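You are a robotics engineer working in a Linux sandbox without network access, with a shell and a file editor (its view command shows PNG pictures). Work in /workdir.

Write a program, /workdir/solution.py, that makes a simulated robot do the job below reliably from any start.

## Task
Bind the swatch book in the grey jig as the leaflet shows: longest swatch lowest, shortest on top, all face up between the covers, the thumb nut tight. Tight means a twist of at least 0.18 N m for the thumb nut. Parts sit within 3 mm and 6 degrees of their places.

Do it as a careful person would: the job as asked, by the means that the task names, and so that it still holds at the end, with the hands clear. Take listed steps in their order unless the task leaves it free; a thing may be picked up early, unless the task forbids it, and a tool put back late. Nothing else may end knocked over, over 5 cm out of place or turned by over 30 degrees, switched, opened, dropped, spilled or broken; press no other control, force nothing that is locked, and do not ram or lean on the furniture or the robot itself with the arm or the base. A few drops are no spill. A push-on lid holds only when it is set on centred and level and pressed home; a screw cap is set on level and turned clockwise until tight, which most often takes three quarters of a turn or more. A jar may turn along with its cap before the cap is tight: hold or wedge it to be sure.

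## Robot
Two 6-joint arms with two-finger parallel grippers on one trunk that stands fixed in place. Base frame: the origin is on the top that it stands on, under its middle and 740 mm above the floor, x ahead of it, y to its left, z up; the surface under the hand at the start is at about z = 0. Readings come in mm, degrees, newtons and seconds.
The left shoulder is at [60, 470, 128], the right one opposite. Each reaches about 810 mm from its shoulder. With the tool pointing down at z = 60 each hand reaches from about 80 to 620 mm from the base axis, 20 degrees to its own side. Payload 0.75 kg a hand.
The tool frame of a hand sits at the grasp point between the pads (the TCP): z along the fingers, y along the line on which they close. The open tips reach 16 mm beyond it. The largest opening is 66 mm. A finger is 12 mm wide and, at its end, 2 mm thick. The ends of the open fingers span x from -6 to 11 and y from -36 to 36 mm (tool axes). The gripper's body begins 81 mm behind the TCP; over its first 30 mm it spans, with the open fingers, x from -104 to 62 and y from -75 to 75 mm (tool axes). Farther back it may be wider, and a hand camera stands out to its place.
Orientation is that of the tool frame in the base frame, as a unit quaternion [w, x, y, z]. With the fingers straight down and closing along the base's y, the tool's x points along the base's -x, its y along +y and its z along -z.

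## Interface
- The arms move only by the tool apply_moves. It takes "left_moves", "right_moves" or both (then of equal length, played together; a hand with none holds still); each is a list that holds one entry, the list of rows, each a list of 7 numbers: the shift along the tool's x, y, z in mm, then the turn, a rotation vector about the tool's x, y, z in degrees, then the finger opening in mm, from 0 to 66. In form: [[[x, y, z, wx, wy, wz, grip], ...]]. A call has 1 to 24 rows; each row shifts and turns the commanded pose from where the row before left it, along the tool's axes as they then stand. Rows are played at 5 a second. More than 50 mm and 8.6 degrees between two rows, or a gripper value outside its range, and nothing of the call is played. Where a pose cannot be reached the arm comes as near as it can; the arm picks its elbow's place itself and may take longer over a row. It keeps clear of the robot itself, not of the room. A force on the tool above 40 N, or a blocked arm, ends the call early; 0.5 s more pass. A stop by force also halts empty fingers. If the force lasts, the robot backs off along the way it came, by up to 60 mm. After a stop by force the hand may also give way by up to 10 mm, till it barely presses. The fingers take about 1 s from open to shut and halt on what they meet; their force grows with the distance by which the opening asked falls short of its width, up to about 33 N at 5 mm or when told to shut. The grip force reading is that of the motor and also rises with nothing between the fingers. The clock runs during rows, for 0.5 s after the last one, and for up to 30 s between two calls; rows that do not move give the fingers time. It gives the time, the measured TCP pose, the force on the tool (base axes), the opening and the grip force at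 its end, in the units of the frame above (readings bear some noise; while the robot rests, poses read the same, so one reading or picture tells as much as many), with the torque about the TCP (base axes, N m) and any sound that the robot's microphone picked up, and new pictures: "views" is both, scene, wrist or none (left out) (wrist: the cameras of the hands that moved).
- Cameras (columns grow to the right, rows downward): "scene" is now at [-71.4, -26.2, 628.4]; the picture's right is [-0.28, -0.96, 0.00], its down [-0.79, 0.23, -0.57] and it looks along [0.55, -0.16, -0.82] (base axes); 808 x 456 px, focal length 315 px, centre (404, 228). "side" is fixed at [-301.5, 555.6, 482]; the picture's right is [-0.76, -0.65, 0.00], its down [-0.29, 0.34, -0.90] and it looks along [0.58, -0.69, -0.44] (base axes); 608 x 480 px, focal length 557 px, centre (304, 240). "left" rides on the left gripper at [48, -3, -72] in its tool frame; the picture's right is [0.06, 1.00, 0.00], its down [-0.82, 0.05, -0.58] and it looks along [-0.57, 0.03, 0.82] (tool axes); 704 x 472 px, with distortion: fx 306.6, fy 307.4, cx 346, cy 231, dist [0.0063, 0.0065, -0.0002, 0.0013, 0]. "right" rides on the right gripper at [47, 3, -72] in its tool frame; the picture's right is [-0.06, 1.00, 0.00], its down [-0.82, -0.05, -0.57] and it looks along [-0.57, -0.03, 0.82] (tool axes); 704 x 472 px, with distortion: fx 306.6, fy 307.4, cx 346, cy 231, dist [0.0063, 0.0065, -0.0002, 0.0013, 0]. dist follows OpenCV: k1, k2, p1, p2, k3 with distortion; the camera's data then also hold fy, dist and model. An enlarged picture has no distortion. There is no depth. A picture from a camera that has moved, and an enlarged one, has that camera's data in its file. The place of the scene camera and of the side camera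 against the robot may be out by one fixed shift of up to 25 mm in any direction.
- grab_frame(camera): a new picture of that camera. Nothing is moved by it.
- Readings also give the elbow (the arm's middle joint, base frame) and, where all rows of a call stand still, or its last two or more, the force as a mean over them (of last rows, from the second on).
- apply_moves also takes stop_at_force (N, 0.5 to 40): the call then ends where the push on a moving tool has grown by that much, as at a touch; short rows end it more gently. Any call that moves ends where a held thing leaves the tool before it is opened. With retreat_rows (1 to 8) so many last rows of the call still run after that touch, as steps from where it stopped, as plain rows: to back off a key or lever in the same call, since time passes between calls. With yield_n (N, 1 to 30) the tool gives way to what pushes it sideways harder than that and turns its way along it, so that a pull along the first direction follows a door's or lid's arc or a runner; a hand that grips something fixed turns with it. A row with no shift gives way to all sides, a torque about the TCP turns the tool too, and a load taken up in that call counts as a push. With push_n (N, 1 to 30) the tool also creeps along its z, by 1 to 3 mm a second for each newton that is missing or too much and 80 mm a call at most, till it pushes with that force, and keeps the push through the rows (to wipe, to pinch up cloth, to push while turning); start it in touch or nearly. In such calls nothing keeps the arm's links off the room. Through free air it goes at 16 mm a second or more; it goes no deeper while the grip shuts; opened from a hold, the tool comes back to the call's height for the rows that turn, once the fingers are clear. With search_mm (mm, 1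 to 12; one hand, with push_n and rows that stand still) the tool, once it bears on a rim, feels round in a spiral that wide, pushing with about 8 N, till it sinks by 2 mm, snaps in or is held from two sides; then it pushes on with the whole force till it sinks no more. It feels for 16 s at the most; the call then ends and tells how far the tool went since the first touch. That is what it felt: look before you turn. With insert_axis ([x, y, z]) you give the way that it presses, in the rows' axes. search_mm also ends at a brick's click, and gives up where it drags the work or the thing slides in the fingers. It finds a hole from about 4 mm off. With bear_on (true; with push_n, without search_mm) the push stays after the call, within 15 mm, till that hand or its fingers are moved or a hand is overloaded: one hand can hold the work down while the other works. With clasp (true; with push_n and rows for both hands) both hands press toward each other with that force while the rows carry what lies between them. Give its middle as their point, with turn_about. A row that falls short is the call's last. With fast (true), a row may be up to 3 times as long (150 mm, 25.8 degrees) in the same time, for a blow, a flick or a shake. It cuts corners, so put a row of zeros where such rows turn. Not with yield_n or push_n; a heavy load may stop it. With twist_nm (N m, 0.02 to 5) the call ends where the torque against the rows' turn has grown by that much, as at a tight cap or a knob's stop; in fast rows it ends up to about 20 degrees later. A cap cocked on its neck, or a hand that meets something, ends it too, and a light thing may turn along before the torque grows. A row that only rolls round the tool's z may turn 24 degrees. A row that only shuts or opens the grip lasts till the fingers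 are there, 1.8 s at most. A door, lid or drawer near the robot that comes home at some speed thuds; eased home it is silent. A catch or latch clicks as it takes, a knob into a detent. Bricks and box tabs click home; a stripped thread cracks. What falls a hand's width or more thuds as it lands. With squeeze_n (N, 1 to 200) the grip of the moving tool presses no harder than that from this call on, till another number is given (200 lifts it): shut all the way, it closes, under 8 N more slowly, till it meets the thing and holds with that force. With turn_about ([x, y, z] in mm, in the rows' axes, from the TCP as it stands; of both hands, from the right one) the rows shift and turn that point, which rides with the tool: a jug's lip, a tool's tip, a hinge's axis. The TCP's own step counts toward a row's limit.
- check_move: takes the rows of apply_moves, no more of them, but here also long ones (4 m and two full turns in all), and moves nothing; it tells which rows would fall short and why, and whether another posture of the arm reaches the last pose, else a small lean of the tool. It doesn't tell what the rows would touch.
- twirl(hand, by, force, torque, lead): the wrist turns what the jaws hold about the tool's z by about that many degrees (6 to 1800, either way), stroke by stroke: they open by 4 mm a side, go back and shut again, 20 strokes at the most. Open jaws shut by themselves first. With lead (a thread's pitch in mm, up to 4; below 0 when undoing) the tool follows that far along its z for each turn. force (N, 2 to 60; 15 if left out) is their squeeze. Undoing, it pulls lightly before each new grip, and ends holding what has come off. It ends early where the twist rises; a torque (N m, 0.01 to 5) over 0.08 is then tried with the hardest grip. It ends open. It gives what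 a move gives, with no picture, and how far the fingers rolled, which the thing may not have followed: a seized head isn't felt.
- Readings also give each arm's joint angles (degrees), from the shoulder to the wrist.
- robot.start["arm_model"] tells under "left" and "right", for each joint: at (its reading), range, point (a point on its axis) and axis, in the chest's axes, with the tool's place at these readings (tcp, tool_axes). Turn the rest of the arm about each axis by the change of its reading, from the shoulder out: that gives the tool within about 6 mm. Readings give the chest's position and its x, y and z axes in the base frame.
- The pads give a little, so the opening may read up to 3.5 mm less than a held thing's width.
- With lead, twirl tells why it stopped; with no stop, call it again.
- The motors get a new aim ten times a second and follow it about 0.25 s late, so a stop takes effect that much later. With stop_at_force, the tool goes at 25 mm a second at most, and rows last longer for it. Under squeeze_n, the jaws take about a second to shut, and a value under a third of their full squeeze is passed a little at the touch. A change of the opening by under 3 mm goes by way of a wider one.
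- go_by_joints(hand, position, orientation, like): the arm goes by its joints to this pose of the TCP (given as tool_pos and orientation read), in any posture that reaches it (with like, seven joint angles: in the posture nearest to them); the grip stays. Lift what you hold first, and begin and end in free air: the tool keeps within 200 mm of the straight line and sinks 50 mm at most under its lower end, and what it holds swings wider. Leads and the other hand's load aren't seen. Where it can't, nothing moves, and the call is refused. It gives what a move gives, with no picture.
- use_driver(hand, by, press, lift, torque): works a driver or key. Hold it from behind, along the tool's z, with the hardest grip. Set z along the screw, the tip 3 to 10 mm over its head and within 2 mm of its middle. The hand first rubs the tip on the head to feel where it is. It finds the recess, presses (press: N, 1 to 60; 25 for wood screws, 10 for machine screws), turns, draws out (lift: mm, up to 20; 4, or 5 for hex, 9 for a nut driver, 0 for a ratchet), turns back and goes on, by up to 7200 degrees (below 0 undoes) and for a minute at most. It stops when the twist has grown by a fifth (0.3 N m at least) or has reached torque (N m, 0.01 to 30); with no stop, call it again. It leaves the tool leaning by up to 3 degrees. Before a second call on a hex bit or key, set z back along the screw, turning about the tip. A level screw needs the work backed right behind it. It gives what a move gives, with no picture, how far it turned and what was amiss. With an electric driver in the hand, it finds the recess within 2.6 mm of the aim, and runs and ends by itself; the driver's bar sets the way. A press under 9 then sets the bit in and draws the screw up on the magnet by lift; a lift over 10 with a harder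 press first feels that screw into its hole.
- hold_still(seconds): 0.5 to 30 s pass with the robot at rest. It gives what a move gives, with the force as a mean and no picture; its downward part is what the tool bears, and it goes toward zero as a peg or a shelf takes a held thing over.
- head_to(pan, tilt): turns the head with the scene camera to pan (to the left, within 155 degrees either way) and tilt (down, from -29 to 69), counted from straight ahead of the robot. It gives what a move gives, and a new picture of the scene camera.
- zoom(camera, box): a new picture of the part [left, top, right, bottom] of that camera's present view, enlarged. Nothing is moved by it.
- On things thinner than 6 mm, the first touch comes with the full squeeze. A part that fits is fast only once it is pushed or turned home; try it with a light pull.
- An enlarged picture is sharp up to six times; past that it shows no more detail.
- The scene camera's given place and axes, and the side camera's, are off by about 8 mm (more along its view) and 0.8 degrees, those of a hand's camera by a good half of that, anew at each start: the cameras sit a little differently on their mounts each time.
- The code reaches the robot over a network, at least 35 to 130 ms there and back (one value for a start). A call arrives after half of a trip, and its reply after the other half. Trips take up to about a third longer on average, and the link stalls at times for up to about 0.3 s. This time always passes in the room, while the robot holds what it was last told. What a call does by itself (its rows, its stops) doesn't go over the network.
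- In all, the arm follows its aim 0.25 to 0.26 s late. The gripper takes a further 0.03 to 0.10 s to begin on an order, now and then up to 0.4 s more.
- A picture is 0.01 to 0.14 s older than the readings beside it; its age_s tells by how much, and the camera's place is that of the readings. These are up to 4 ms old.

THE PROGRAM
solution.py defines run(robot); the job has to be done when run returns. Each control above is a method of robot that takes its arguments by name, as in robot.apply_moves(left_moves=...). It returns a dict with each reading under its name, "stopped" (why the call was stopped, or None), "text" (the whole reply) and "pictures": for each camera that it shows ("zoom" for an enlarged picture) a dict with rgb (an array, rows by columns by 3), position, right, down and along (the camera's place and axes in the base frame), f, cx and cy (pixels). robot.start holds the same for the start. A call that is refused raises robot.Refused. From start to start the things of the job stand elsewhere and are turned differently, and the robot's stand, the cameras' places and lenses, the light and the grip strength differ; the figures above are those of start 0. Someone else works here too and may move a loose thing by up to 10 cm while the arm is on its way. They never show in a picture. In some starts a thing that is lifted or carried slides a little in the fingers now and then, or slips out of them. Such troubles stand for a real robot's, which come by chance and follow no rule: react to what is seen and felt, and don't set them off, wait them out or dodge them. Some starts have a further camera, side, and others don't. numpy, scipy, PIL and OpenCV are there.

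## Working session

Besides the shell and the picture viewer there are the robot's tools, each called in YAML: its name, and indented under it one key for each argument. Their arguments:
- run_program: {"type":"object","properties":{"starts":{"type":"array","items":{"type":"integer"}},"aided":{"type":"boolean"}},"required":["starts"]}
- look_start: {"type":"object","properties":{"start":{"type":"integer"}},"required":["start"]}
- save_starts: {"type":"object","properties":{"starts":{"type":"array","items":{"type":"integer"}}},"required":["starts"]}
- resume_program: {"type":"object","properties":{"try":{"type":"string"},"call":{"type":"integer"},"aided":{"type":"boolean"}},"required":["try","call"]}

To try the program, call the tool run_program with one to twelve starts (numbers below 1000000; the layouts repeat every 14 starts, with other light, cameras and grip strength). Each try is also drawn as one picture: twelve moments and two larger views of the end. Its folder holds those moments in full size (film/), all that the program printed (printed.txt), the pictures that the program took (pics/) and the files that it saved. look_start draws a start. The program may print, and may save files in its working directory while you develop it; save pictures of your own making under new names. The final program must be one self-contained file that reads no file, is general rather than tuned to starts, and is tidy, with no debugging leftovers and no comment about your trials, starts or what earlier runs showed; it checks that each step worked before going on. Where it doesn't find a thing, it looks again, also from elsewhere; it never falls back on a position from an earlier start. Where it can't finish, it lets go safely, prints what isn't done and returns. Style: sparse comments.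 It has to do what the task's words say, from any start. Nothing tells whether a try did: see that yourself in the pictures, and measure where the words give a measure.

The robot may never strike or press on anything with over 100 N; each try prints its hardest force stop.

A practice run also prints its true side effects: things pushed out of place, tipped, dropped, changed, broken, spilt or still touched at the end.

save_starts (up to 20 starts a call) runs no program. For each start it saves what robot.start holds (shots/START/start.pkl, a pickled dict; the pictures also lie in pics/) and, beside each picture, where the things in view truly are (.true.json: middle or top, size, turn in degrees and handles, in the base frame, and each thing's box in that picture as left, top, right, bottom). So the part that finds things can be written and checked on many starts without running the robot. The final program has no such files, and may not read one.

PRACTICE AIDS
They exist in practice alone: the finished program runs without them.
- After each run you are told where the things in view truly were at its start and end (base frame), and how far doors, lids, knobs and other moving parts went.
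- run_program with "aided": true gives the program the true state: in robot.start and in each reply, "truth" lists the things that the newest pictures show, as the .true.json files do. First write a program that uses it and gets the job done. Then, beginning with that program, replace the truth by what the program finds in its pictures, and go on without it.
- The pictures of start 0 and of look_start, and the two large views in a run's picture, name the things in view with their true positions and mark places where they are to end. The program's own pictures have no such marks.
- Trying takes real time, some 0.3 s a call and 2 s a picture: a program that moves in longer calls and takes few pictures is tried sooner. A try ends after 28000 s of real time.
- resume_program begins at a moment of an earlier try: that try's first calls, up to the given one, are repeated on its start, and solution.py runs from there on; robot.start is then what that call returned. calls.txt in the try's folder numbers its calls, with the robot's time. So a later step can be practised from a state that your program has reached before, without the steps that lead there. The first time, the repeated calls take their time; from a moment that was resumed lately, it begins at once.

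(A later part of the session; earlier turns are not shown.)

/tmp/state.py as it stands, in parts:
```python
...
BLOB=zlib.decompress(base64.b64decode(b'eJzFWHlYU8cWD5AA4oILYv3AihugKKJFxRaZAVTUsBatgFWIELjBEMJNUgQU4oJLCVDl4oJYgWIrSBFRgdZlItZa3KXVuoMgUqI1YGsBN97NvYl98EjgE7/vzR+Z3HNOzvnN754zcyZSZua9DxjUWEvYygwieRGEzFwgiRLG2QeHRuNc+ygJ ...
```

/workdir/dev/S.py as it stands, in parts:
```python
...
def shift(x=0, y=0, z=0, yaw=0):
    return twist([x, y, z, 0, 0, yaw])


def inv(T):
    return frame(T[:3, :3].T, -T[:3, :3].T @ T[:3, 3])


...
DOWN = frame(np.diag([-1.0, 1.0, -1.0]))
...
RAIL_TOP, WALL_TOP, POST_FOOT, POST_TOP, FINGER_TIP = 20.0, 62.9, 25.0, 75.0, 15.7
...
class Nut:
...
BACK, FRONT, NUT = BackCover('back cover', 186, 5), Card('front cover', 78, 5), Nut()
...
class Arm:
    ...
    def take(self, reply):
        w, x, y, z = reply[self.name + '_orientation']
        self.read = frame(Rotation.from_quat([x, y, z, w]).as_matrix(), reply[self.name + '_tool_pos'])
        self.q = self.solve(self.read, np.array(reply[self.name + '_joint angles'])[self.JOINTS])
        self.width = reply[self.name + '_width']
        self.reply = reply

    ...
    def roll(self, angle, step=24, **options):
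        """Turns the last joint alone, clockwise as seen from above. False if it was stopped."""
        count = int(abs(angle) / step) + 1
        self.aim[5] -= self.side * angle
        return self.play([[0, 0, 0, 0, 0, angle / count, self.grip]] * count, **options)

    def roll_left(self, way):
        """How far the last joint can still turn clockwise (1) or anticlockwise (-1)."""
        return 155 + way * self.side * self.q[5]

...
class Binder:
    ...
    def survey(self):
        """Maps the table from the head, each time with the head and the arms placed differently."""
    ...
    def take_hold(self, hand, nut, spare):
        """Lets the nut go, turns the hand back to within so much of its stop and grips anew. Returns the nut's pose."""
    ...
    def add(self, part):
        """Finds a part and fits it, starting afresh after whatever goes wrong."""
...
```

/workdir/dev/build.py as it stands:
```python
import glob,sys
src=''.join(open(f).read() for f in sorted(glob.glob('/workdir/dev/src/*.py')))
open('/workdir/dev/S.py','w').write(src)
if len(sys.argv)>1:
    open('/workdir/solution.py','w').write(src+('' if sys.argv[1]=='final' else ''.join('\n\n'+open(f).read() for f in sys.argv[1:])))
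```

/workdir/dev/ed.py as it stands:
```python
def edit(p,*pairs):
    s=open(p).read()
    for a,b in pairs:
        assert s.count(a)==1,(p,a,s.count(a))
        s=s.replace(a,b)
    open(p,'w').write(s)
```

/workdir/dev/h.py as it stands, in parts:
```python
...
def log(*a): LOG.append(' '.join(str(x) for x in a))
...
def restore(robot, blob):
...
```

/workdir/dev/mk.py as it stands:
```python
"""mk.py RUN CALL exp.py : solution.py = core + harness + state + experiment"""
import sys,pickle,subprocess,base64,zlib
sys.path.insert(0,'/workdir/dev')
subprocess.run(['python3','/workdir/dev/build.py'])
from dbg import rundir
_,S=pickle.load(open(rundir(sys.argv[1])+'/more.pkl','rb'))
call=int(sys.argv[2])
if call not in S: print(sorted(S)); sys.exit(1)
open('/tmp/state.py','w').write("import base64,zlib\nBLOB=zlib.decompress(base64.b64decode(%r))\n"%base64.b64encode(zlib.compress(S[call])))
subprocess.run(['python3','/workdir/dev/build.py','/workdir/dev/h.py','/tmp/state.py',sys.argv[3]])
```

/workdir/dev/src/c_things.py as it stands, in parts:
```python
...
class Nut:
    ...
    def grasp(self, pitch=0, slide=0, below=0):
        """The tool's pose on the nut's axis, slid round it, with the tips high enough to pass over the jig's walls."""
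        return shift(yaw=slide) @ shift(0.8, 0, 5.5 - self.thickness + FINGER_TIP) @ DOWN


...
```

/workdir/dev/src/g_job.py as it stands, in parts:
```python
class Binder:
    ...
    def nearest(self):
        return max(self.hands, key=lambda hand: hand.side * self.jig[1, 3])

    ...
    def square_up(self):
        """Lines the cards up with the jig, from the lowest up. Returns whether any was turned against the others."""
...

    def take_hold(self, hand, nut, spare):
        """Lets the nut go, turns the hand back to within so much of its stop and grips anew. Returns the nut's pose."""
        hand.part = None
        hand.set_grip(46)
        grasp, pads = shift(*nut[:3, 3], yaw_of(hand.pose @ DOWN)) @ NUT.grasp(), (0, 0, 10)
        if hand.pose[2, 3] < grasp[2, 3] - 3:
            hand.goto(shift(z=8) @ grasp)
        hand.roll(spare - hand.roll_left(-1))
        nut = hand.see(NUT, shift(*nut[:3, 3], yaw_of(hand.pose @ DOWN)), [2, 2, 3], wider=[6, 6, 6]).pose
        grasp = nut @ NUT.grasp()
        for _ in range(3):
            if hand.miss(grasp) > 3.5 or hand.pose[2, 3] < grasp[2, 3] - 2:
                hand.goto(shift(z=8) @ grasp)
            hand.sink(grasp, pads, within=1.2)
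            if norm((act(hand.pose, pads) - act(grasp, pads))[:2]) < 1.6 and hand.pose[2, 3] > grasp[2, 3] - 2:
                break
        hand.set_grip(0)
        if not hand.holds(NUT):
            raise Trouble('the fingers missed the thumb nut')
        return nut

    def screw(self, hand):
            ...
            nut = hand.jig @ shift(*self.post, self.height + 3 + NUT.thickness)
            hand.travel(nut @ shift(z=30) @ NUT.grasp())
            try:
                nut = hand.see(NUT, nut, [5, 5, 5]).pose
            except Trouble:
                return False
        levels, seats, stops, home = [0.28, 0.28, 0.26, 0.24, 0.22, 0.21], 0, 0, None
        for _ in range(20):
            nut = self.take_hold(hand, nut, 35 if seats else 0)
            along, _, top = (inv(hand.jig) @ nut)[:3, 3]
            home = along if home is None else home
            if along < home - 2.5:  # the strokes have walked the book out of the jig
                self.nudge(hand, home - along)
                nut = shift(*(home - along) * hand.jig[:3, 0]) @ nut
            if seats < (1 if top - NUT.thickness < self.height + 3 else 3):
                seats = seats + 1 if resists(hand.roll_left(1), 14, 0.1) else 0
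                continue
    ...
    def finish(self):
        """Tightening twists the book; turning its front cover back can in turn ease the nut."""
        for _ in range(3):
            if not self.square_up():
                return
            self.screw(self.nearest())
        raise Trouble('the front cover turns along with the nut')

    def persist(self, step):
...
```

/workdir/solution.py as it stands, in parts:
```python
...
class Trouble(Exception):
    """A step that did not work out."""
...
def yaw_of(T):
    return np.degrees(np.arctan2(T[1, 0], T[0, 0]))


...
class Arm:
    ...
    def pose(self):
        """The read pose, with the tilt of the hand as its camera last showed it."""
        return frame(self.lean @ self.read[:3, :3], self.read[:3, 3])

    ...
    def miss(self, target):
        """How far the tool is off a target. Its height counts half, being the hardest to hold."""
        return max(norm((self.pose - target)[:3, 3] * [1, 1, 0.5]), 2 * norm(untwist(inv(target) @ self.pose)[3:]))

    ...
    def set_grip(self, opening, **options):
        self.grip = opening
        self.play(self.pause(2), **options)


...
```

```bash
cd /workdir; grep -v "^  #\|sink\|mv \|TWIST 0.7" runs/035_start4/log.txt | cut -c1-250
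```

```text
survey [] call 0 t 703
square_up [] call 7 t 710
see_book ['right'] call 8 t 717
   BOOK x -0.7 post [-0.1 -0.3] yaws [-0.1  2.   2.3  0.5 -1.3 -2.7 -0.5 -0.6  0.4  0.4] mid [-0.1 -2.8 -2.9 -0.8  1.   2.   0.1  0.1 -0.4 -0.4]
pinch ['right'] call 10 t 722
see_book ['right'] call 25 t 742
   BOOK x 0.4 post [ 0.5 -0.3] yaws [ 0.3  0.3  0.3 -0.1 -0.  -0.7  1.2  1.2  2.   2. ] mid [-0.7 -0.8 -0.7 -0.2 -0.3  0.2 -1.3 -1.1 -1.4 -1.2]
pinch ['right'] call 27 t 744
see_book ['right'] call 38 t 759
   BOOK x 0.6 post [ 0.8 -0. ] yaws [ 0.6  0.7  0.7  0.2  0.1 -0.5  1.5  0.4  0.2  0.3] mid [-0.9 -0.9 -0.8 -0.3 -0.1  0.4 -1.2 -0.3 -0.1 -0.2]
add ['thumb nut'] call 40 t 761
way_for ['thumb nut'] call 40 t 761
   way right (0, 0) True
sight ['right', 'thumb nut'] call 41 t 761
   POST [-0.4 -0.2] jig [373.4 -44.    0.8  -0.    0.    0.1]
seize ['right', 'thumb nut'] call 46 t 774
put_in ['right'] call 57 t 790
hover ['right'] call 57 t 790
   PUT [-0.2  0.6 85.1  1.  -1.5  0.1] post [-0.4 -0.2]
  TWIST 0.1 [[-0.03, -0.06, 0.09]]
take_hold ['right'] call 75 t 813
   NUT [-1.8  0.2 85.1] in tool [0.1 0.3 7.1] w 24.9 ff 22.0
  TWIST 0.08 [[-0.1, -0.01, 0.08]]
take_hold ['right'] call 82 t 831
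   NUT [-2.9 -0.3 84.2] in tool [ 0.8 -0.3  6.6] w 25.0 ff 22.0
  TWIST 0.08 [[-0.01, -0.03, 0.06]]
take_hold ['right'] call 90 t 849
   NUT [-2.8 -1.1 83.3] in tool [ 0.9 -0.1  6.2] w 25.2 ff 22.5
  TWIST 0.08 [[-0.05, 0.07, 0.09]]
take_hold ['right'] call 99 t 866
   NUT [-2.8 -0.4 82.3] in tool [ 1.2 -0.2  5.9] w 25.1 ff 21.7
  TWIST 0.08 [[-0.06, -0.11, 0.06]]
take_hold ['right'] call 106 t 881
   NUT [-2.9 -0.4 81.6] in tool [ 1.7 -0.3  5.2] w 24.8 ff 21.9
  TWIST 0.08 [[-0.05, 0.08, 0.08]]
take_hold ['right'] call 114 t 899
   NUT [-3.1 -1.3 80.4] in tool [1.2 0.2 5.4] w 24.5 ff 22.1
  TWIST 0.08 [[-0.04, 0.13, 0.1]]
take_hold ['right'] call 126 t 921
   NUT [-2.7 -1.2 79.6] in tool [1.  0.3 5.7] w 24.8 ff 21.8
  TWIST 0.08 [[0.03, -0.1, -0.02]]
  STOPPED apply_moves stopped in row 20 (right hand): the torque grew by the amount asked; the commanded pose is now the measured one
   seated q6 97.8 M [0.03, -0.1, -0.02] F [-1.4, -0.4, -2.1] w 24.8 [('back ', 297.0, -52.0, 48.0, -90.0), ('front', 351.0, -52.0, 61.0, -87.0), ('thumb', 374.0, -52.0, 71.0, -55.0)]
take_hold ['right'] call 136 t 940
   NUT [-3.4 -0.9 79.1] in tool [0.3 0.2 5.2] w 25.0 ff 21.6
   held q6 -120.1 M [0.02, 0.01, -0.02] F [0.2, -0.7, 0.3] w 25.0 [('back ', 297.0, -51.0, 47.0, -90.0), ('front', 351.0, -51.0, 61.0, -87.0), ('thumb', 374.0, -51.0, 71.0, -56.0)]
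   roll 0 q6 -113.0 M [-0.09, 0.07, 0.19] F [2.9, 1.9, 1.2] w 25.2 [('back ', 298.0, -47.0, 47.0, -93.0), ('front', 352.0, -50.0, 61.0, -90.0), ('thumb', 375.0, -50.0, 71.0, -61.0)]
   roll 1 q6 -105.2 M [-0.14, 0.0, 0.2] F [1.1, 1.9, 0.0] w 25.3 [('back ', 298.0, -47.0, 47.0, -93.0), ('front', 352.0, -50.0, 61.0, -91.0), ('thumb', 375.0, -51.0, 71.0, -64.0)]
   roll 2 q6 -97.1 M [-0.08, 0.01, 0.16] F [1.2, 1.3, 0.3] w 25.2 [('back ', 298.0, -47.0, 48.0, -93.0), ('front', 352.0, -50.0, 61.0, -91.0), ('thumb', 375.0, -51.0, 71.0, -65.0)]
   roll 3 q6 -89.5 M [0.0, -0.01, 0.21] F [1.6, 1.7, -0.2] w 24.7 [('back ', 298.0, -47.0, 48.0, -93.0), ('front', 352.0, -50.0, 61.0, -91.0), ('thumb', 375.0, -51.0, 71.0, -66.0)]
   roll 4 q6 -81.4 M [0.12, -0.04, 0.25] F [-1.8, -2.2, -0.3] w 24.5 [('back ', 298.0, -47.0, 48.0, -93.0), ('front', 352.0, -50.0, 61.0, -91.0), ('thumb', 375.0, -51.0, 71.0, -68.0)]
   roll 5 q6 -73.3 M [0.15, -0.1, 0.22] F [-1.3, -3.3, -0.1] w 24.5 [('back ', 298.0, -47.0, 48.0, -93.0), ('front', 352.0, -51.0, 61.0, -91.0), ('thumb', 375.0, -52.0, 71.0, -70.0)]
   roll 6 q6 -65.5 M [0.16, -0.01, 0.26] F [0.6, -0.6, 0.2] w 24.9 [('back ', 298.0, -47.0, 48.0, -93.0), ('front', 352.0, -51.0, 61.0, -91.0), ('thumb', 375.0, -52.0, 71.0, -71.0)]
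   roll 7 q6 -57.4 M [0.11, -0.01, 0.28] F [0.8, -0.7, 0.1] w 25.0 [('back ', 298.0, -47.0, 48.0, -93.0), ('front', 352.0, -51.0, 62.0, -91.0), ('thumb', 375.0, -52.0, 71.0, -73.0)]
   roll 8 q6 -49.5 M [0.1, -0.1, 0.18] F [0.4, -0.7, -0.8] w 25.1 [('back ', 298.0, -48.0, 48.0, -93.0), ('front', 352.0, -51.0, 62.0, -91.0), ('thumb', 375.0, -53.0, 72.0, -73.0)]
   roll 9 q6 -41.8 M [-0.05, 0.0, 0.19] F [2.4, 0.2, 0.7] w 24.8 [('back ', 298.0, -48.0, 48.0, -93.0), ('front', 352.0, -51.0, 62.0, -91.0), ('thumb', 375.0, -53.0, 72.0, -73.0)]
   roll 10 q6 -33.9 M [0.0, -0.04, 0.24] F [2.5, 1.4, 0.6] w 24.6 [('back ', 298.0, -47.0, 48.0, -93.0), ('front', 352.0, -51.0, 61.0, -91.0), ('thumb', 375.0, -52.0, 71.0, -74.0)]
   roll 11 q6 -25.9 M [-0.07, 0.01, 0.27] F [1.3, -0.7, -1.0] w 24.6 [('back ', 298.0, -47.0, 48.0, -93.0), ('front', 352.0, -51.0, 62.0, -91.0), ('thumb', 375.0, -52.0, 71.0, -75.0)]
   roll 12 q6 -18.0 M [0.13, 0.04, 0.25] F [-0.1, -2.8, 0.2] w 24.5 [('back ', 298.0, -47.0, 48.0, -93.0), ('front', 352.0, -51.0, 61.0, -91.0), ('thumb', 375.0, -52.0, 71.0, -75.0)]
   roll 13 q6 -10.1 M [0.08, 0.04, 0.27] F [1.4, 0.8, 0.5] w 25.2 [('back ', 298.0, -47.0, 48.0, -93.0), ('front', 352.0, -50.0, 61.0, -91.0), ('thumb', 375.0, -51.0, 71.0, -76.0)]
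   roll 14 q6 -2.1 M [-0.05, 0.0, 0.21] F [3.3, 3.6, 1.1] w 25.3 [('back ', 298.0, -47.0, 48.0, -93.0), ('front', 352.0, -50.0, 61.0, -91.0), ('thumb', 375.0, -51.0, 71.0, -76.0)]
   roll 15 q6 5.8 M [0.03, 0.05, 0.13] F [3.1, 3.2, 1.8] w 24.8 [('back ', 298.0, -46.0, 47.0, -93.0), ('front', 352.0, -50.0, 61.0, -91.0), ('thumb', 375.0, -51.0, 71.0, -76.0)]
take_hold ['right'] call 175 t 968
   NUT [-3.1 -0.8 79.4] in tool [-1.1  0.6  5.8] w 24.7 ff 22.0
   held q6 -119.3 M [-0.01, 0.09, -0.03] F [1.7, 1.7, 0.8] w 24.7 [('back ', 298.0, -47.0, 47.0, -93.0), ('front', 352.0, -50.0, 61.0, -91.0), ('thumb', 375.0, -50.0, 71.0, -76.0)]
   roll 0 q6 -112.5 M [-0.04, 0.02, 0.22] F [3.3, 3.0, 2.5] w 24.7 [('back ', 298.0, -46.0, 47.0, -93.0), ('front', 352.0, -50.0, 61.0, -91.0), ('thumb', 375.0, -50.0, 71.0, -77.0)]
   roll 1 q6 -104.5 M [-0.06, 0.0, 0.27] F [1.8, 1.4, 1.0] w 24.7 [('back ', 298.0, -46.0, 47.0, -93.0), ('front', 352.0, -50.0, 61.0, -91.0), ('thumb', 375.0, -50.0, 71.0, -77.0)]
   roll 2 q6 -96.8 M [-0.11, 0.03, 0.28] F [3.6, 4.2, 3.1] w 25.1 [('back ', 298.0, -46.0, 47.0, -93.0), ('front', 352.0, -50.0, 61.0, -91.0), ('thumb', 375.0, -50.0, 71.0, -78.0)]
   roll 3 q6 -88.6 M [0.07, 0.01, 0.17] F [1.5, 0.5, -0.1] w 25.2 [('back ', 298.0, -47.0, 47.0, -93.0), ('front', 352.0, -50.0, 61.0, -91.0), ('thumb', 375.0, -51.0, 71.0, -79.0)]
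   roll 4 q6 -80.7 M [0.08, -0.02, 0.16] F [0.4, 0.0, -0.3] w 25.1 [('back ', 298.0, -47.0, 48.0, -93.0), ('front', 352.0, -50.0, 61.0, -91.0), ('thumb', 375.0, -51.0, 71.0, -79.0)]
   roll 5 q6 -73.0 M [0.07, 0.0, 0.24] F [-0.4, 0.8, 0.4] w 24.7 [('back ', 298.0, -47.0, 48.0, -93.0), ('front', 352.0, -51.0, 61.0, -91.0), ('thumb', 375.0, -52.0, 71.0, -79.0)]
   roll 6 q6 -64.9 M [0.14, -0.06, 0.23] F [-0.8, -3.8, -0.1] w 24.7 [('back ', 298.0, -48.0, 48.0, -93.0), ('front', 352.0, -51.0, 62.0, -91.0), ('thumb', 375.0, -53.0, 72.0, -80.0)]
   roll 7 q6 -56.9 M [0.12, 0.01, 0.3] F [1.3, 1.3, -1.0] w 24.6 [('back ', 298.0, -47.0, 48.0, -93.0), ('front', 352.0, -51.0, 61.0, -91.0), ('thumb', 375.0, -52.0, 71.0, -80.0)]
   roll 8 q6 -49.2 M [0.12, -0.06, 0.27] F [2.4, 0.6, -0.1] w 25.1 [('back ', 298.0, -48.0, 48.0, -93.0), ('front', 352.0, -51.0, 62.0, -91.0), ('thumb', 375.0, -53.0, 72.0, -82.0)]
   roll 9 q6 -41.3 M [0.13, -0.12, 0.17] F [-0.9, -2.8, -0.2] w 25.3 [('back ', 298.0, -48.0, 48.0, -93.0), ('front', 352.0, -51.0, 62.0, -91.0), ('thumb', 375.0, -53.0, 72.0, -82.0)]
   roll 10 q6 -33.3 M [0.14, -0.07, 0.17] F [-0.2, -3.2, -1.7] w 25.2 [('back ', 298.0, -48.0, 49.0, -93.0), ('front', 351.0, -51.0, 62.0, -91.0), ('thumb', 375.0, -53.0, 72.0, -82.0)]
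   roll 11 q6 -25.5 M [0.05, 0.05, 0.26] F [2.8, 3.2, 1.0] w 24.7 [('back ', 298.0, -47.0, 48.0, -93.0), ('front', 352.0, -51.0, 61.0, -91.0), ('thumb', 375.0, -52.0, 71.0, -82.0)]
   roll 12 q6 -17.4 M [-0.13, -0.05, 0.29] F [2.1, 0.7, -0.8] w 24.7 [('back ', 298.0, -47.0, 48.0, -93.0), ('front', 352.0, -50.0, 61.0, -91.0), ('thumb', 375.0, -52.0, 71.0, -83.0)]
   roll 13 q6 -9.5 M [-0.11, 0.01, 0.25] F [2.5, 2.1, 0.6] w 24.5 [('back ', 298.0, -47.0, 48.0, -93.0), ('front', 352.0, -50.0, 61.0, -91.0), ('thumb', 375.0, -51.0, 71.0, -83.0)]
   roll 14 q6 -1.9 M [-0.09, 0.02, 0.32] F [3.2, 2.7, 3.8] w 25.3 [('back ', 298.0, -46.0, 47.0, -93.0), ('front', 352.0, -49.0, 61.0, -91.0), ('thumb', 375.0, -50.0, 71.0, -85.0)]
   roll 15 q6 6.3 M [-0.01, -0.04, 0.13] F [0.2, -1.1, 2.1] w 25.3 [('back ', 298.0, -46.0, 47.0, -93.0), ('front', 352.0, -49.0, 61.0, -91.0), ('thumb', 375.0, -50.0, 71.0, -85.0)]
take_hold ['right'] call 212 t 991
   NUT [-2.6 -0.4 79. ] in tool [-0.2 -0.1  5.6] w 25.0 ff 22.2
   held q6 -119.6 M [0.09, 0.02, -0.03] F [-0.8, -1.3, 0.0] w 25.0 [('back ', 298.0, -47.0, 47.0, -93.0), ('front', 352.0, -50.0, 61.0, -90.0), ('thumb', 375.0, -51.0, 71.0, -85.0)]
   roll 0 q6 -112.6 M [0.0, -0.02, 0.23] F [0.9, 1.1, 0.5] w 24.7 [('back ', 298.0, -46.0, 47.0, -93.0), ('front', 352.0, -50.0, 61.0, -91.0), ('thumb', 375.0, -51.0, 71.0, -85.0)]
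   roll 1 q6 -105.1 M [-0.13, -0.02, 0.28] F [1.2, 1.9, 0.4] w 24.7 [('back ', 298.0, -47.0, 48.0, -93.0), ('front', 352.0, -50.0, 61.0, -91.0), ('thumb', 375.0, -51.0, 71.0, -86.0)]
   roll 2 q6 -97.0 M [0.09, -0.04, 0.28] F [-1.2, -0.6, -0.3] w 24.7 [('back ', 298.0, -47.0, 47.0, -93.0), ('front', 352.0, -50.0, 61.0, -91.0), ('thumb', 375.0, -51.0, 71.0, -86.0)]
   roll 3 q6 -88.8 M [0.1, -0.03, 0.25] F [-0.1, -0.2, -0.4] w 25.3 [('back ', 298.0, -47.0, 48.0, -93.0), ('front', 352.0, -50.0, 61.0, -91.0), ('thumb', 375.0, -51.0, 71.0, -86.0)]
   roll 4 q6 -80.8 M [0.06, -0.01, 0.19] F [-0.4, -1.9, -0.8] w 25.3 [('back ', 298.0, -47.0, 48.0, -93.0), ('front', 352.0, -50.0, 61.0, -91.0), ('thumb', 375.0, -51.0, 71.0, -86.0)]
   roll 5 q6 -73.0 M [0.02, 0.0, 0.17] F [0.8, 0.6, -0.1] w 24.8 [('back ', 298.0, -47.0, 48.0, -93.0), ('front', 352.0, -51.0, 61.0, -91.0), ('thumb', 375.0, -52.0, 71.0, -86.0)]
   roll 6 q6 -65.2 M [0.1, -0.05, 0.24] F [0.6, 0.3, 0.0] w 24.7 [('back ', 298.0, -47.0, 48.0, -93.0), ('front', 351.0, -51.0, 61.0, -91.0), ('thumb', 375.0, -52.0, 71.0, -86.0)]
   roll 7 q6 -56.8 M [-0.03, 0.1, 0.17] F [0.8, 0.3, 0.4] w 24.7 [('back ', 298.0, -48.0, 49.0, -93.0), ('front', 351.0, -51.0, 62.0, -91.0), ('thumb', 375.0, -53.0, 72.0, -87.0)]
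   roll 8 q6 -49.3 M [-0.08, 0.12, 0.2] F [2.0, 2.1, 1.1] w 25.0 [('back ', 298.0, -48.0, 49.0, -93.0), ('front', 351.0, -51.0, 62.0, -91.0), ('thumb', 375.0, -53.0, 72.0, -87.0)]
   roll 9 q6 -41.5 M [0.11, -0.17, 0.19] F [-1.4, 0.6, 0.1] w 25.4 [('back ', 298.0, -48.0, 48.0, -93.0), ('front', 351.0, -51.0, 62.0, -91.0), ('thumb', 375.0, -53.0, 72.0, -88.0)]
   roll 10 q6 -33.3 M [0.12, -0.08, 0.13] F [-0.8, -4.5, -0.3] w 25.4 [('back ', 298.0, -48.0, 49.0, -93.0), ('front', 351.0, -51.0, 62.0, -91.0), ('thumb', 375.0, -53.0, 72.0, -88.0)]
   roll 11 q6 -25.5 M [0.05, 0.09, 0.12] F [1.7, 1.1, 0.8] w 25.0 [('back ', 298.0, -47.0, 48.0, -93.0), ('front', 351.0, -51.0, 62.0, -91.0), ('thumb', 375.0, -52.0, 72.0, -88.0)]
   roll 12 q6 -17.7 M [0.07, 0.04, 0.23] F [2.8, 1.5, 1.1] w 24.4 [('back ', 298.0, -47.0, 48.0, -93.0), ('front', 351.0, -50.0, 61.0, -91.0), ('thumb', 375.0, -51.0, 71.0, -89.0)]
   roll 13 q6 -9.8 M [0.04, 0.11, 0.21] F [2.4, 1.3, 1.4] w 24.4 [('back ', 298.0, -47.0, 48.0, -93.0), ('front', 351.0, -50.0, 61.0, -91.0), ('thumb', 375.0, -51.0, 71.0, -90.0)]
   roll 14 q6 -1.8 M [0.01, 0.06, 0.18] F [3.2, 2.8, 3.4] w 24.9 [('back ', 298.0, -46.0, 47.0, -93.0), ('front', 351.0, -50.0, 61.0, -91.0), ('thumb', 375.0, -50.0, 71.0, -90.0)]
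   roll 15 q6 5.9 M [0.03, -0.03, 0.33] F [3.1, 1.6, 5.6] w 24.9 [('back ', 298.0, -46.0, 47.0, -93.0), ('front', 351.0, -49.0, 61.0, -91.0), ('thumb', 375.0, -50.0, 71.0, -91.0)]
END real 521 calls 249
```

```bash
cd /workdir/dev; for r in ../runs/0{29,32}_start*; do echo "$r $(grep -o 'ff [0-9.]*' $r/log.txt | head -1)"; done | grep ff; cat > e16.py <<'E'
def experiment(robot):
    b = restore(robot, BLOB)
    for h in b.hands: h.take(robot.start)
    def screw(h):
        def state(tag):
            r = robot.grab_frame(camera='scene'); t = {x['name']: x for x in r['truth']}
            if 'thumb nut' not in t: t = {x['name']: x for x in robot.grab_frame(camera=h.name)['truth']}
            log('  STATE', tag, 'q6 %.1f' % h.q[5], 'M', h.reply[h.name + '_moment'], 'w', h.width, 'ff', h.reply[h.name + '_finger_force'], [(k[:5], t[k]['yaw']) for k in t if 'cover' in k or 'nut' in k])
        def resists(angle, step, twist_nm):
            return not h.roll(angle, step, twist_nm=twist_nm) and 'torque' in h.reply['stopped']
        nut = h.pose @ h.held
        resists(min(h.roll_left(1), 90), 14, 0.1)
        for _ in range(12):
            nut = b.take_hold(h, nut, 0)
            top = (inv(h.jig) @ nut)[2, 3]
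            if resists(h.roll_left(1), 14, 0.08) and top - NUT.thickness < b.height + 3: break
        state('seated')
        for x, z, step in ((0.8, 5.5, 3), (3, 5.5, 3), (3, 2, 3), (0.8, 2, 3), (3, 2, 10), (0.8, 5.5, 10)):
            Nut.grasp = lambda self, pitch=0, slide=0, below=0: shift(x, 0, z - 15 + FINGER_TIP) @ DOWN
            for level in (0.2, 0.25, 0.3, 0.35, 0.42):
                nut = b.take_hold(h, nut, 100)
                ok = resists(55, step, level)
                state('x %.1f z %.1f step %d level %.2f stop %s' % (x, z, step, level, ok))
                if not ok: break
        nut = b.take_hold(h, nut, 100)
        for torque in (0.2, 0.3):
            r = robot.twirl(hand=h.name, by=180, force=60, torque=torque, lead=1); h.take(r); log('TWIRL', r['text']); state('twirl')
        return True
    Binder.screw = lambda self, h: screw(h)
    b.survey()
    b.add(NUT)
E
python3 mk.py 032_start4 491 e16.py
```

```text
../runs/029_start13 ff 33.2
../runs/029_start5 ff 23.4
../runs/029_start6 ff 33.7
../runs/029_start7 ff 32.7
../runs/032_start1 ff 30.0
../runs/032_start10 ff 32.9
../runs/032_start2 ff 24.8
../runs/032_start3 ff 32.8
../runs/032_start4 ff 21.8
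```

resume_program:
  try: "032_start4"
  call: 491
  aided: true

```text
start 4: the program ran to its end; ended at 1149 s after 248 calls; force stops 0; side effects: none; picture: runs/036_start4/film.png
truly, at the start (base frame, mm): back cover middle [409.0, 121.0, 43.0], turned 4.0 degrees; grey swatch middle [244.0, -279.0, 18.0], turned -93.0 degrees; blue swatch middle [206.0, 235.0, 18.0], turned -67.0 degrees; green swatch middle [276.0, 80.0, 18.0], turned -67.0 degrees; yellow swatch middle [255.0, -450.0, 18.0], turned -93.0 degrees; orange swatch middle [190.0, 320.0, 18.0], turned -67.0 degrees; pink swatch middle [278.0, -195.0, 18.0], turned -93.0 degrees; purple swatch middle [276.0, -365.0, 18.0], turned -93.0 degrees; white swatch middle [271.0, 170.0, 18.0], turned -67.0 degrees; front cover middle [453.0, -240.0, 19.0], turned -170.0 degrees; thumb nut middle [468.0, -334.0, 8.0], turned -98.0 degrees; card rest middle [409.0, 121.0, 8.0], turned 4.0 degrees; card rest middle [242.0, -321.0, 8.0], turned -93.0 degrees; card rest middle [222.0, 196.0, 8.0], turned -67.0 degrees; card rest middle [453.0, -240.0, 8.0], turned -170.0 degrees; leaflet middle [640.0, 11.0, 133.0], turned -89.0 degrees
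truly, at the end (base frame, mm): back cover middle [298.0, -50.0, 47.0], turned -90.0 degrees; grey swatch middle [302.0, -53.0, 27.0], turned -88.0 degrees; blue swatch middle [308.0, -53.0, 31.0], turned -87.0 degrees; green swatch middle [315.0, -51.0, 35.0], turned -89.0 degrees; yellow swatch middle [321.0, -50.0, 40.0], turned -90.0 degrees; orange swatch middle [326.0, -50.0, 44.0], turned -90.0 degrees; pink swatch middle [332.0, -51.0, 48.0], turned -88.0 degrees; purple swatch middle [338.0, -51.0, 52.0], turned -88.0 degrees; white swatch middle [345.0, -51.0, 56.0], turned -87.0 degrees; front cover middle [352.0, -52.0, 61.0], turned -86.0 degrees; thumb nut middle [375.0, -50.0, 71.0], turned -62.0 degrees; card rest middle [409.0, 121.0, 8.0], turned 4.0 degrees; card rest middle [451.0, -241.0, 8.0], turned -170.0 degrees; leaflet middle [640.0, 11.0, 133.0], turned -89.0 degrees; rolled sock middle [322.0, 485.0, 22.0], turned -23.0 degrees; rolled sock middle [250.0, 485.0, 22.0], turned -90.0 degrees
```

```bash
cd /workdir; grep -v "^  #\|sink\|mv \|TWIST\|^take_hold\|^left\|^right\|^chest\|^head" runs/036_start4/log.txt | sed 's/(right hand).*//' | cut -c1-400 | tail -n +16
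```

```text
   NUT [-3.4 -0.6 82.2] in tool [ 2.1 -0.5  5.2] w 25.1 ff 21.7
   NUT [-3.2 -1.  81.8] in tool [-1.2 -0.2  5.8] w 24.6 ff 21.5
   NUT [-3.  -1.1 81.1] in tool [-0.1 -0.1  6.5] w 24.8 ff 21.9
   NUT [-3.2 -1.3 80. ] in tool [-0.4  0.2  7.1] w 24.9 ff 22.2
  STOPPED apply_moves stopped in row 19 
  STATE seated q6 88.0 M [0.04, -0.01, -0.2] w 25.0 ff 22.0 [('back ', -93.0), ('front', -90.0), ('thumb', -46.0)]
   NUT [-3.   0.  79.9] in tool [1.  0.9 6.4] w 24.6 ff 22.1
  STATE x 0.8 z 5.5 step 3 level 0.20 stop False q6 -0.8 M [0.09, -0.06, 0.2] w 24.7 ff 22.3 [('back ', -93.0), ('front', -90.0), ('thumb', -48.0)]
   NUT [-2.9 -0.8 80.3] in tool [3.5 1.  6.2] w 24.8 ff 21.9
  STATE x 3.0 z 5.5 step 3 level 0.20 stop False q6 -0.2 M [-0.11, -0.1, 0.24] w 24.7 ff 22.1 [('back ', -93.0), ('front', -90.0), ('thumb', -50.0)]
   NUT [-3.  -0.1 79.6] in tool [1.9 1.  1.6] w 23.7 ff 22.1
  STOPPED apply_moves stopped in row 3 
  STATE x 3.0 z 2.0 step 3 level 0.20 stop True q6 -49.6 M [-0.07, 0.12, -0.13] w 23.7 ff 21.2 [('back ', -92.0), ('front', -89.0), ('thumb', -51.0)]
   NUT [-3.   0.2 79.4] in tool [1.3 0.4 2.1] w 24.0 ff 21.7
  STOPPED apply_moves stopped in row 4 
  STATE x 3.0 z 2.0 step 3 level 0.25 stop True q6 -48.7 M [0.17, -0.11, -0.11] w 23.6 ff 21.9 [('back ', -91.0), ('front', -89.0), ('thumb', -52.0)]
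   NUT [-3.5 -0.  79.4] in tool [2.1 1.8 2.1] w 23.7 ff 21.7
  STOPPED apply_moves stopped in row 6 
  STATE x 3.0 z 2.0 step 3 level 0.30 stop True q6 -42.2 M [-0.1, 0.12, -0.1] w 23.5 ff 21.9 [('back ', -93.0), ('front', -90.0), ('thumb', -58.0)]
   NUT [-2.9  0.4 79.8] in tool [3.  0.8 1.8] w 24.4 ff 22.5
  STATE x 3.0 z 2.0 step 3 level 0.35 stop False q6 -1.3 M [0.39, -0.24, 0.39] w 23.1 ff 22.3 [('back ', -93.0), ('front', -90.0), ('thumb', -60.0)]
   NUT [-3.   0.5 79.4] in tool [1.5 1.  2.9] w 24.8 ff 22.3
  STOPPED apply_moves stopped in row 6 
  STATE x 0.8 z 2.0 step 3 level 0.20 stop True q6 -41.5 M [0.14, -0.1, -0.1] w 23.8 ff 21.8 [('back ', -92.0), ('front', -89.0), ('thumb', -59.0)]
   NUT [-3.3  0.2 79.5] in tool [1.5 0.6 2.6] w 24.8 ff 22.0
  STOPPED apply_moves stopped in row 7 
  STATE x 0.8 z 2.0 step 3 level 0.25 stop True q6 -41.2 M [-0.12, 0.0, -0.13] w 23.3 ff 21.9 [('back ', -91.0), ('front', -88.0), ('thumb', -59.0)]
   NUT [-2.7 -0.1 79.4] in tool [-0.7  0.6  1.7] w 24.6 ff 22.7
  STOPPED apply_moves stopped in row 15 
  STATE x 0.8 z 2.0 step 3 level 0.30 stop True q6 -16.9 M [-0.07, -0.04, -0.11] w 24.2 ff 22.2 [('back ', -91.0), ('front', -89.0), ('thumb', -62.0)]
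   NUT [-2.1  0.6 79.3] in tool [1.3 0.8 3.2] w 24.7 ff 22.0
  STATE x 0.8 z 2.0 step 3 level 0.35 stop False q6 0.1 M [0.12, 0.02, 0.02] w 24.1 ff 22.1 [('back ', -93.0), ('front', -90.0), ('thumb', -64.0)]
   NUT [-3.6  0.1 79.1] in tool [1.4 0.6 2.3] w 24.9 ff 21.9
  STOPPED apply_moves stopped in row 3 
  STATE x 3.0 z 2.0 step 10 level 0.20 stop True q6 -36.7 M [0.06, -0.12, -0.09] w 23.3 ff 21.6 [('back ', -92.0), ('front', -90.0), ('thumb', -63.0)]
   NUT [-2.8  0.4 79.7] in tool [2.4 0.6 2.9] w 24.9 ff 21.5
  STATE x 3.0 z 2.0 step 10 level 0.25 stop False q6 -0.2 M [-0.01, 0.16, 0.43] w 23.1 ff 22.1 [('back ', -92.0), ('front', -90.0), ('thumb', -63.0)]
   NUT [-3.   0.7 79.4] in tool [-1.4  0.4  6.8] w 25.1 ff 21.9
  STOPPED apply_moves stopped in row 3 
  STATE x 0.8 z 5.5 step 10 level 0.20 stop True q6 -40.5 M [0.02, -0.1, -0.25] w 24.7 ff 22.1 [('back ', -89.0), ('front', -87.0), ('thumb', -61.0)]
   NUT [-2.9  0.2 79.5] in tool [-2.2 -0.2  4.9] w 25.3 ff 22.0
  STOPPED apply_moves stopped in row 6 
  STATE x 0.8 z 5.5 step 10 level 0.25 stop True q6 -5.4 M [0.06, -0.12, -0.26] w 23.6 ff 22.0 [('back ', -91.0), ('front', -88.0), ('thumb', -62.0)]
   NUT [-2.6 -0.  79.5] in tool [1.2 0.1 5.5] w 25.0 ff 21.7
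  STATE x 0.8 z 5.5 step 10 level 0.30 stop False q6 -1.0 M [-0.02, 0.01, 0.24] w 25.1 ff 22.0 [('back ', -92.0), ('front', -89.0), ('thumb', -64.0)]
   NUT [-3.5  0.  79.4] in tool [0.2 0.8 5.3] w 24.8 ff 22.3
  STOPPED twirl the twist at the wrist rose to the torque asked for
   twirl {'hand': 'right', 'by': 180, 'force': 60, 'torque': 0.2, 'lead': 1} les: [53.8, 36.4, 0.0, 62.9, 0.0, 79.1, 1.4] | right_elbow: [196.7, -291.1, 332.7] | chest position: [-0.2, 0.1, 127.8] | chest axes: [[1.0, 0.0, 0.0], [0.0, 1.0, 0.0], [0.0, 0.0, 1.0]] | head pan, tilt: [0.0, 47.9] | fingers rolled: 31.0 | strokes: 2 | stopped: the twist at the wrist rose to the torque asked for
TWIRL t: 1100.4
fingers rolled: 31.0
strokes: 2
stopped: the twist at the wrist rose to the torque asked for
  STATE twirl q6 1.4 M [-0.02, 0.0, -0.05] w 39.5 ff 0.1 [('back ', -90.0), ('front', -87.0), ('thumb', -62.0)]
  STOPPED twirl the twist at the wrist rose to the torque asked for
   twirl {'hand': 'right', 'by': 180, 'force': 60, 'torque': 0.3, 'lead': 1} es: [53.3, 37.8, 0.0, 62.2, 0.2, 78.7, 50.1] | right_elbow: [201.4, -283.0, 327.2] | chest position: [-0.2, 0.1, 127.8] | chest axes: [[1.0, 0.0, 0.0], [0.0, 1.0, 0.0], [0.0, 0.0, 1.0]] | head pan, tilt: [0.0, 47.9] | fingers rolled: 20.0 | strokes: 2 | stopped: the twist at the wrist rose to the torque asked for
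TWIRL t: 1149.3
fingers rolled: 20.0
strokes: 2
stopped: the twist at the wrist rose to the torque asked for
  STATE twirl q6 50.1 M [0.22, -0.06, -0.21] w 55.3 ff 0.1 [('back ', -90.0), ('front', -86.0), ('thumb', -62.0)]
END real 515 calls 248
```

```bash
cd /workdir/dev; python3 - <<'E'
from ed import edit
edit('src/c_things.py',
("""        return shift(yaw=slide) @ shift(0.8, 0, 5.5 - self.thickness + FINGER_TIP) @ DOWN
""","""        return shift(yaw=slide) @ shift(0.8, 0, 5.5 - below - self.thickness + FINGER_TIP) @ DOWN
"""))
edit('src/g_job.py',
('''    def take_hold(self, hand, nut, spare):
        """Lets the nut go, turns the hand back to within so much of its stop and grips anew. Returns the nut's pose."""
        hand.part = None
        hand.set_grip(46)
        grasp, pads = shift(*nut[:3, 3], yaw_of(hand.pose @ DOWN)) @ NUT.grasp(), (0, 0, 10)
''','''    def take_hold(self, hand, nut, firm):
        """Lets the nut go, turns the hand back and grips anew, deeper if firm. Returns the nut's pose."""
        hand.part = None
        hand.set_grip(46)
        grasp, pads = shift(*nut[:3, 3], yaw_of(hand.pose @ DOWN)) @ NUT.grasp(below=1.5 * firm), (0, 0, 10)
'''),
("hand.roll(spare - hand.roll_left(-1))","hand.roll(100 * firm - hand.roll_left(-1))"),
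("        grasp = nut @ NUT.grasp()\n","        grasp = nut @ NUT.grasp(below=3 * firm)\n"),
("            if hand.miss(grasp) > 3.5 or hand.pose","            if hand.miss(grasp) > 3.5 + firm or hand.pose"),
("nut = self.take_hold(hand, nut, 35 if seats else 0)","nut = self.take_hold(hand, nut, seats > 0)"),
('''        """Tightening twists the book; turning its front cover back can in turn ease the nut."""
        for _ in range(3):
            if not self.square_up():
                return
            self.screw(self.nearest())
        raise Trouble('the front cover turns along with the nut')
''','''        """Tightening twists the book; turning single cards back can in turn ease the nut."""
        if self.square_up():
            if not self.screw(self.nearest()):
                raise Trouble('the thumb nut does not show on the book')
            self.square_up()
'''))
E
python3 build.py h.py; python3 -m pyflakes ../solution.py 2>/dev/null | head
```

```text
(no output)
```

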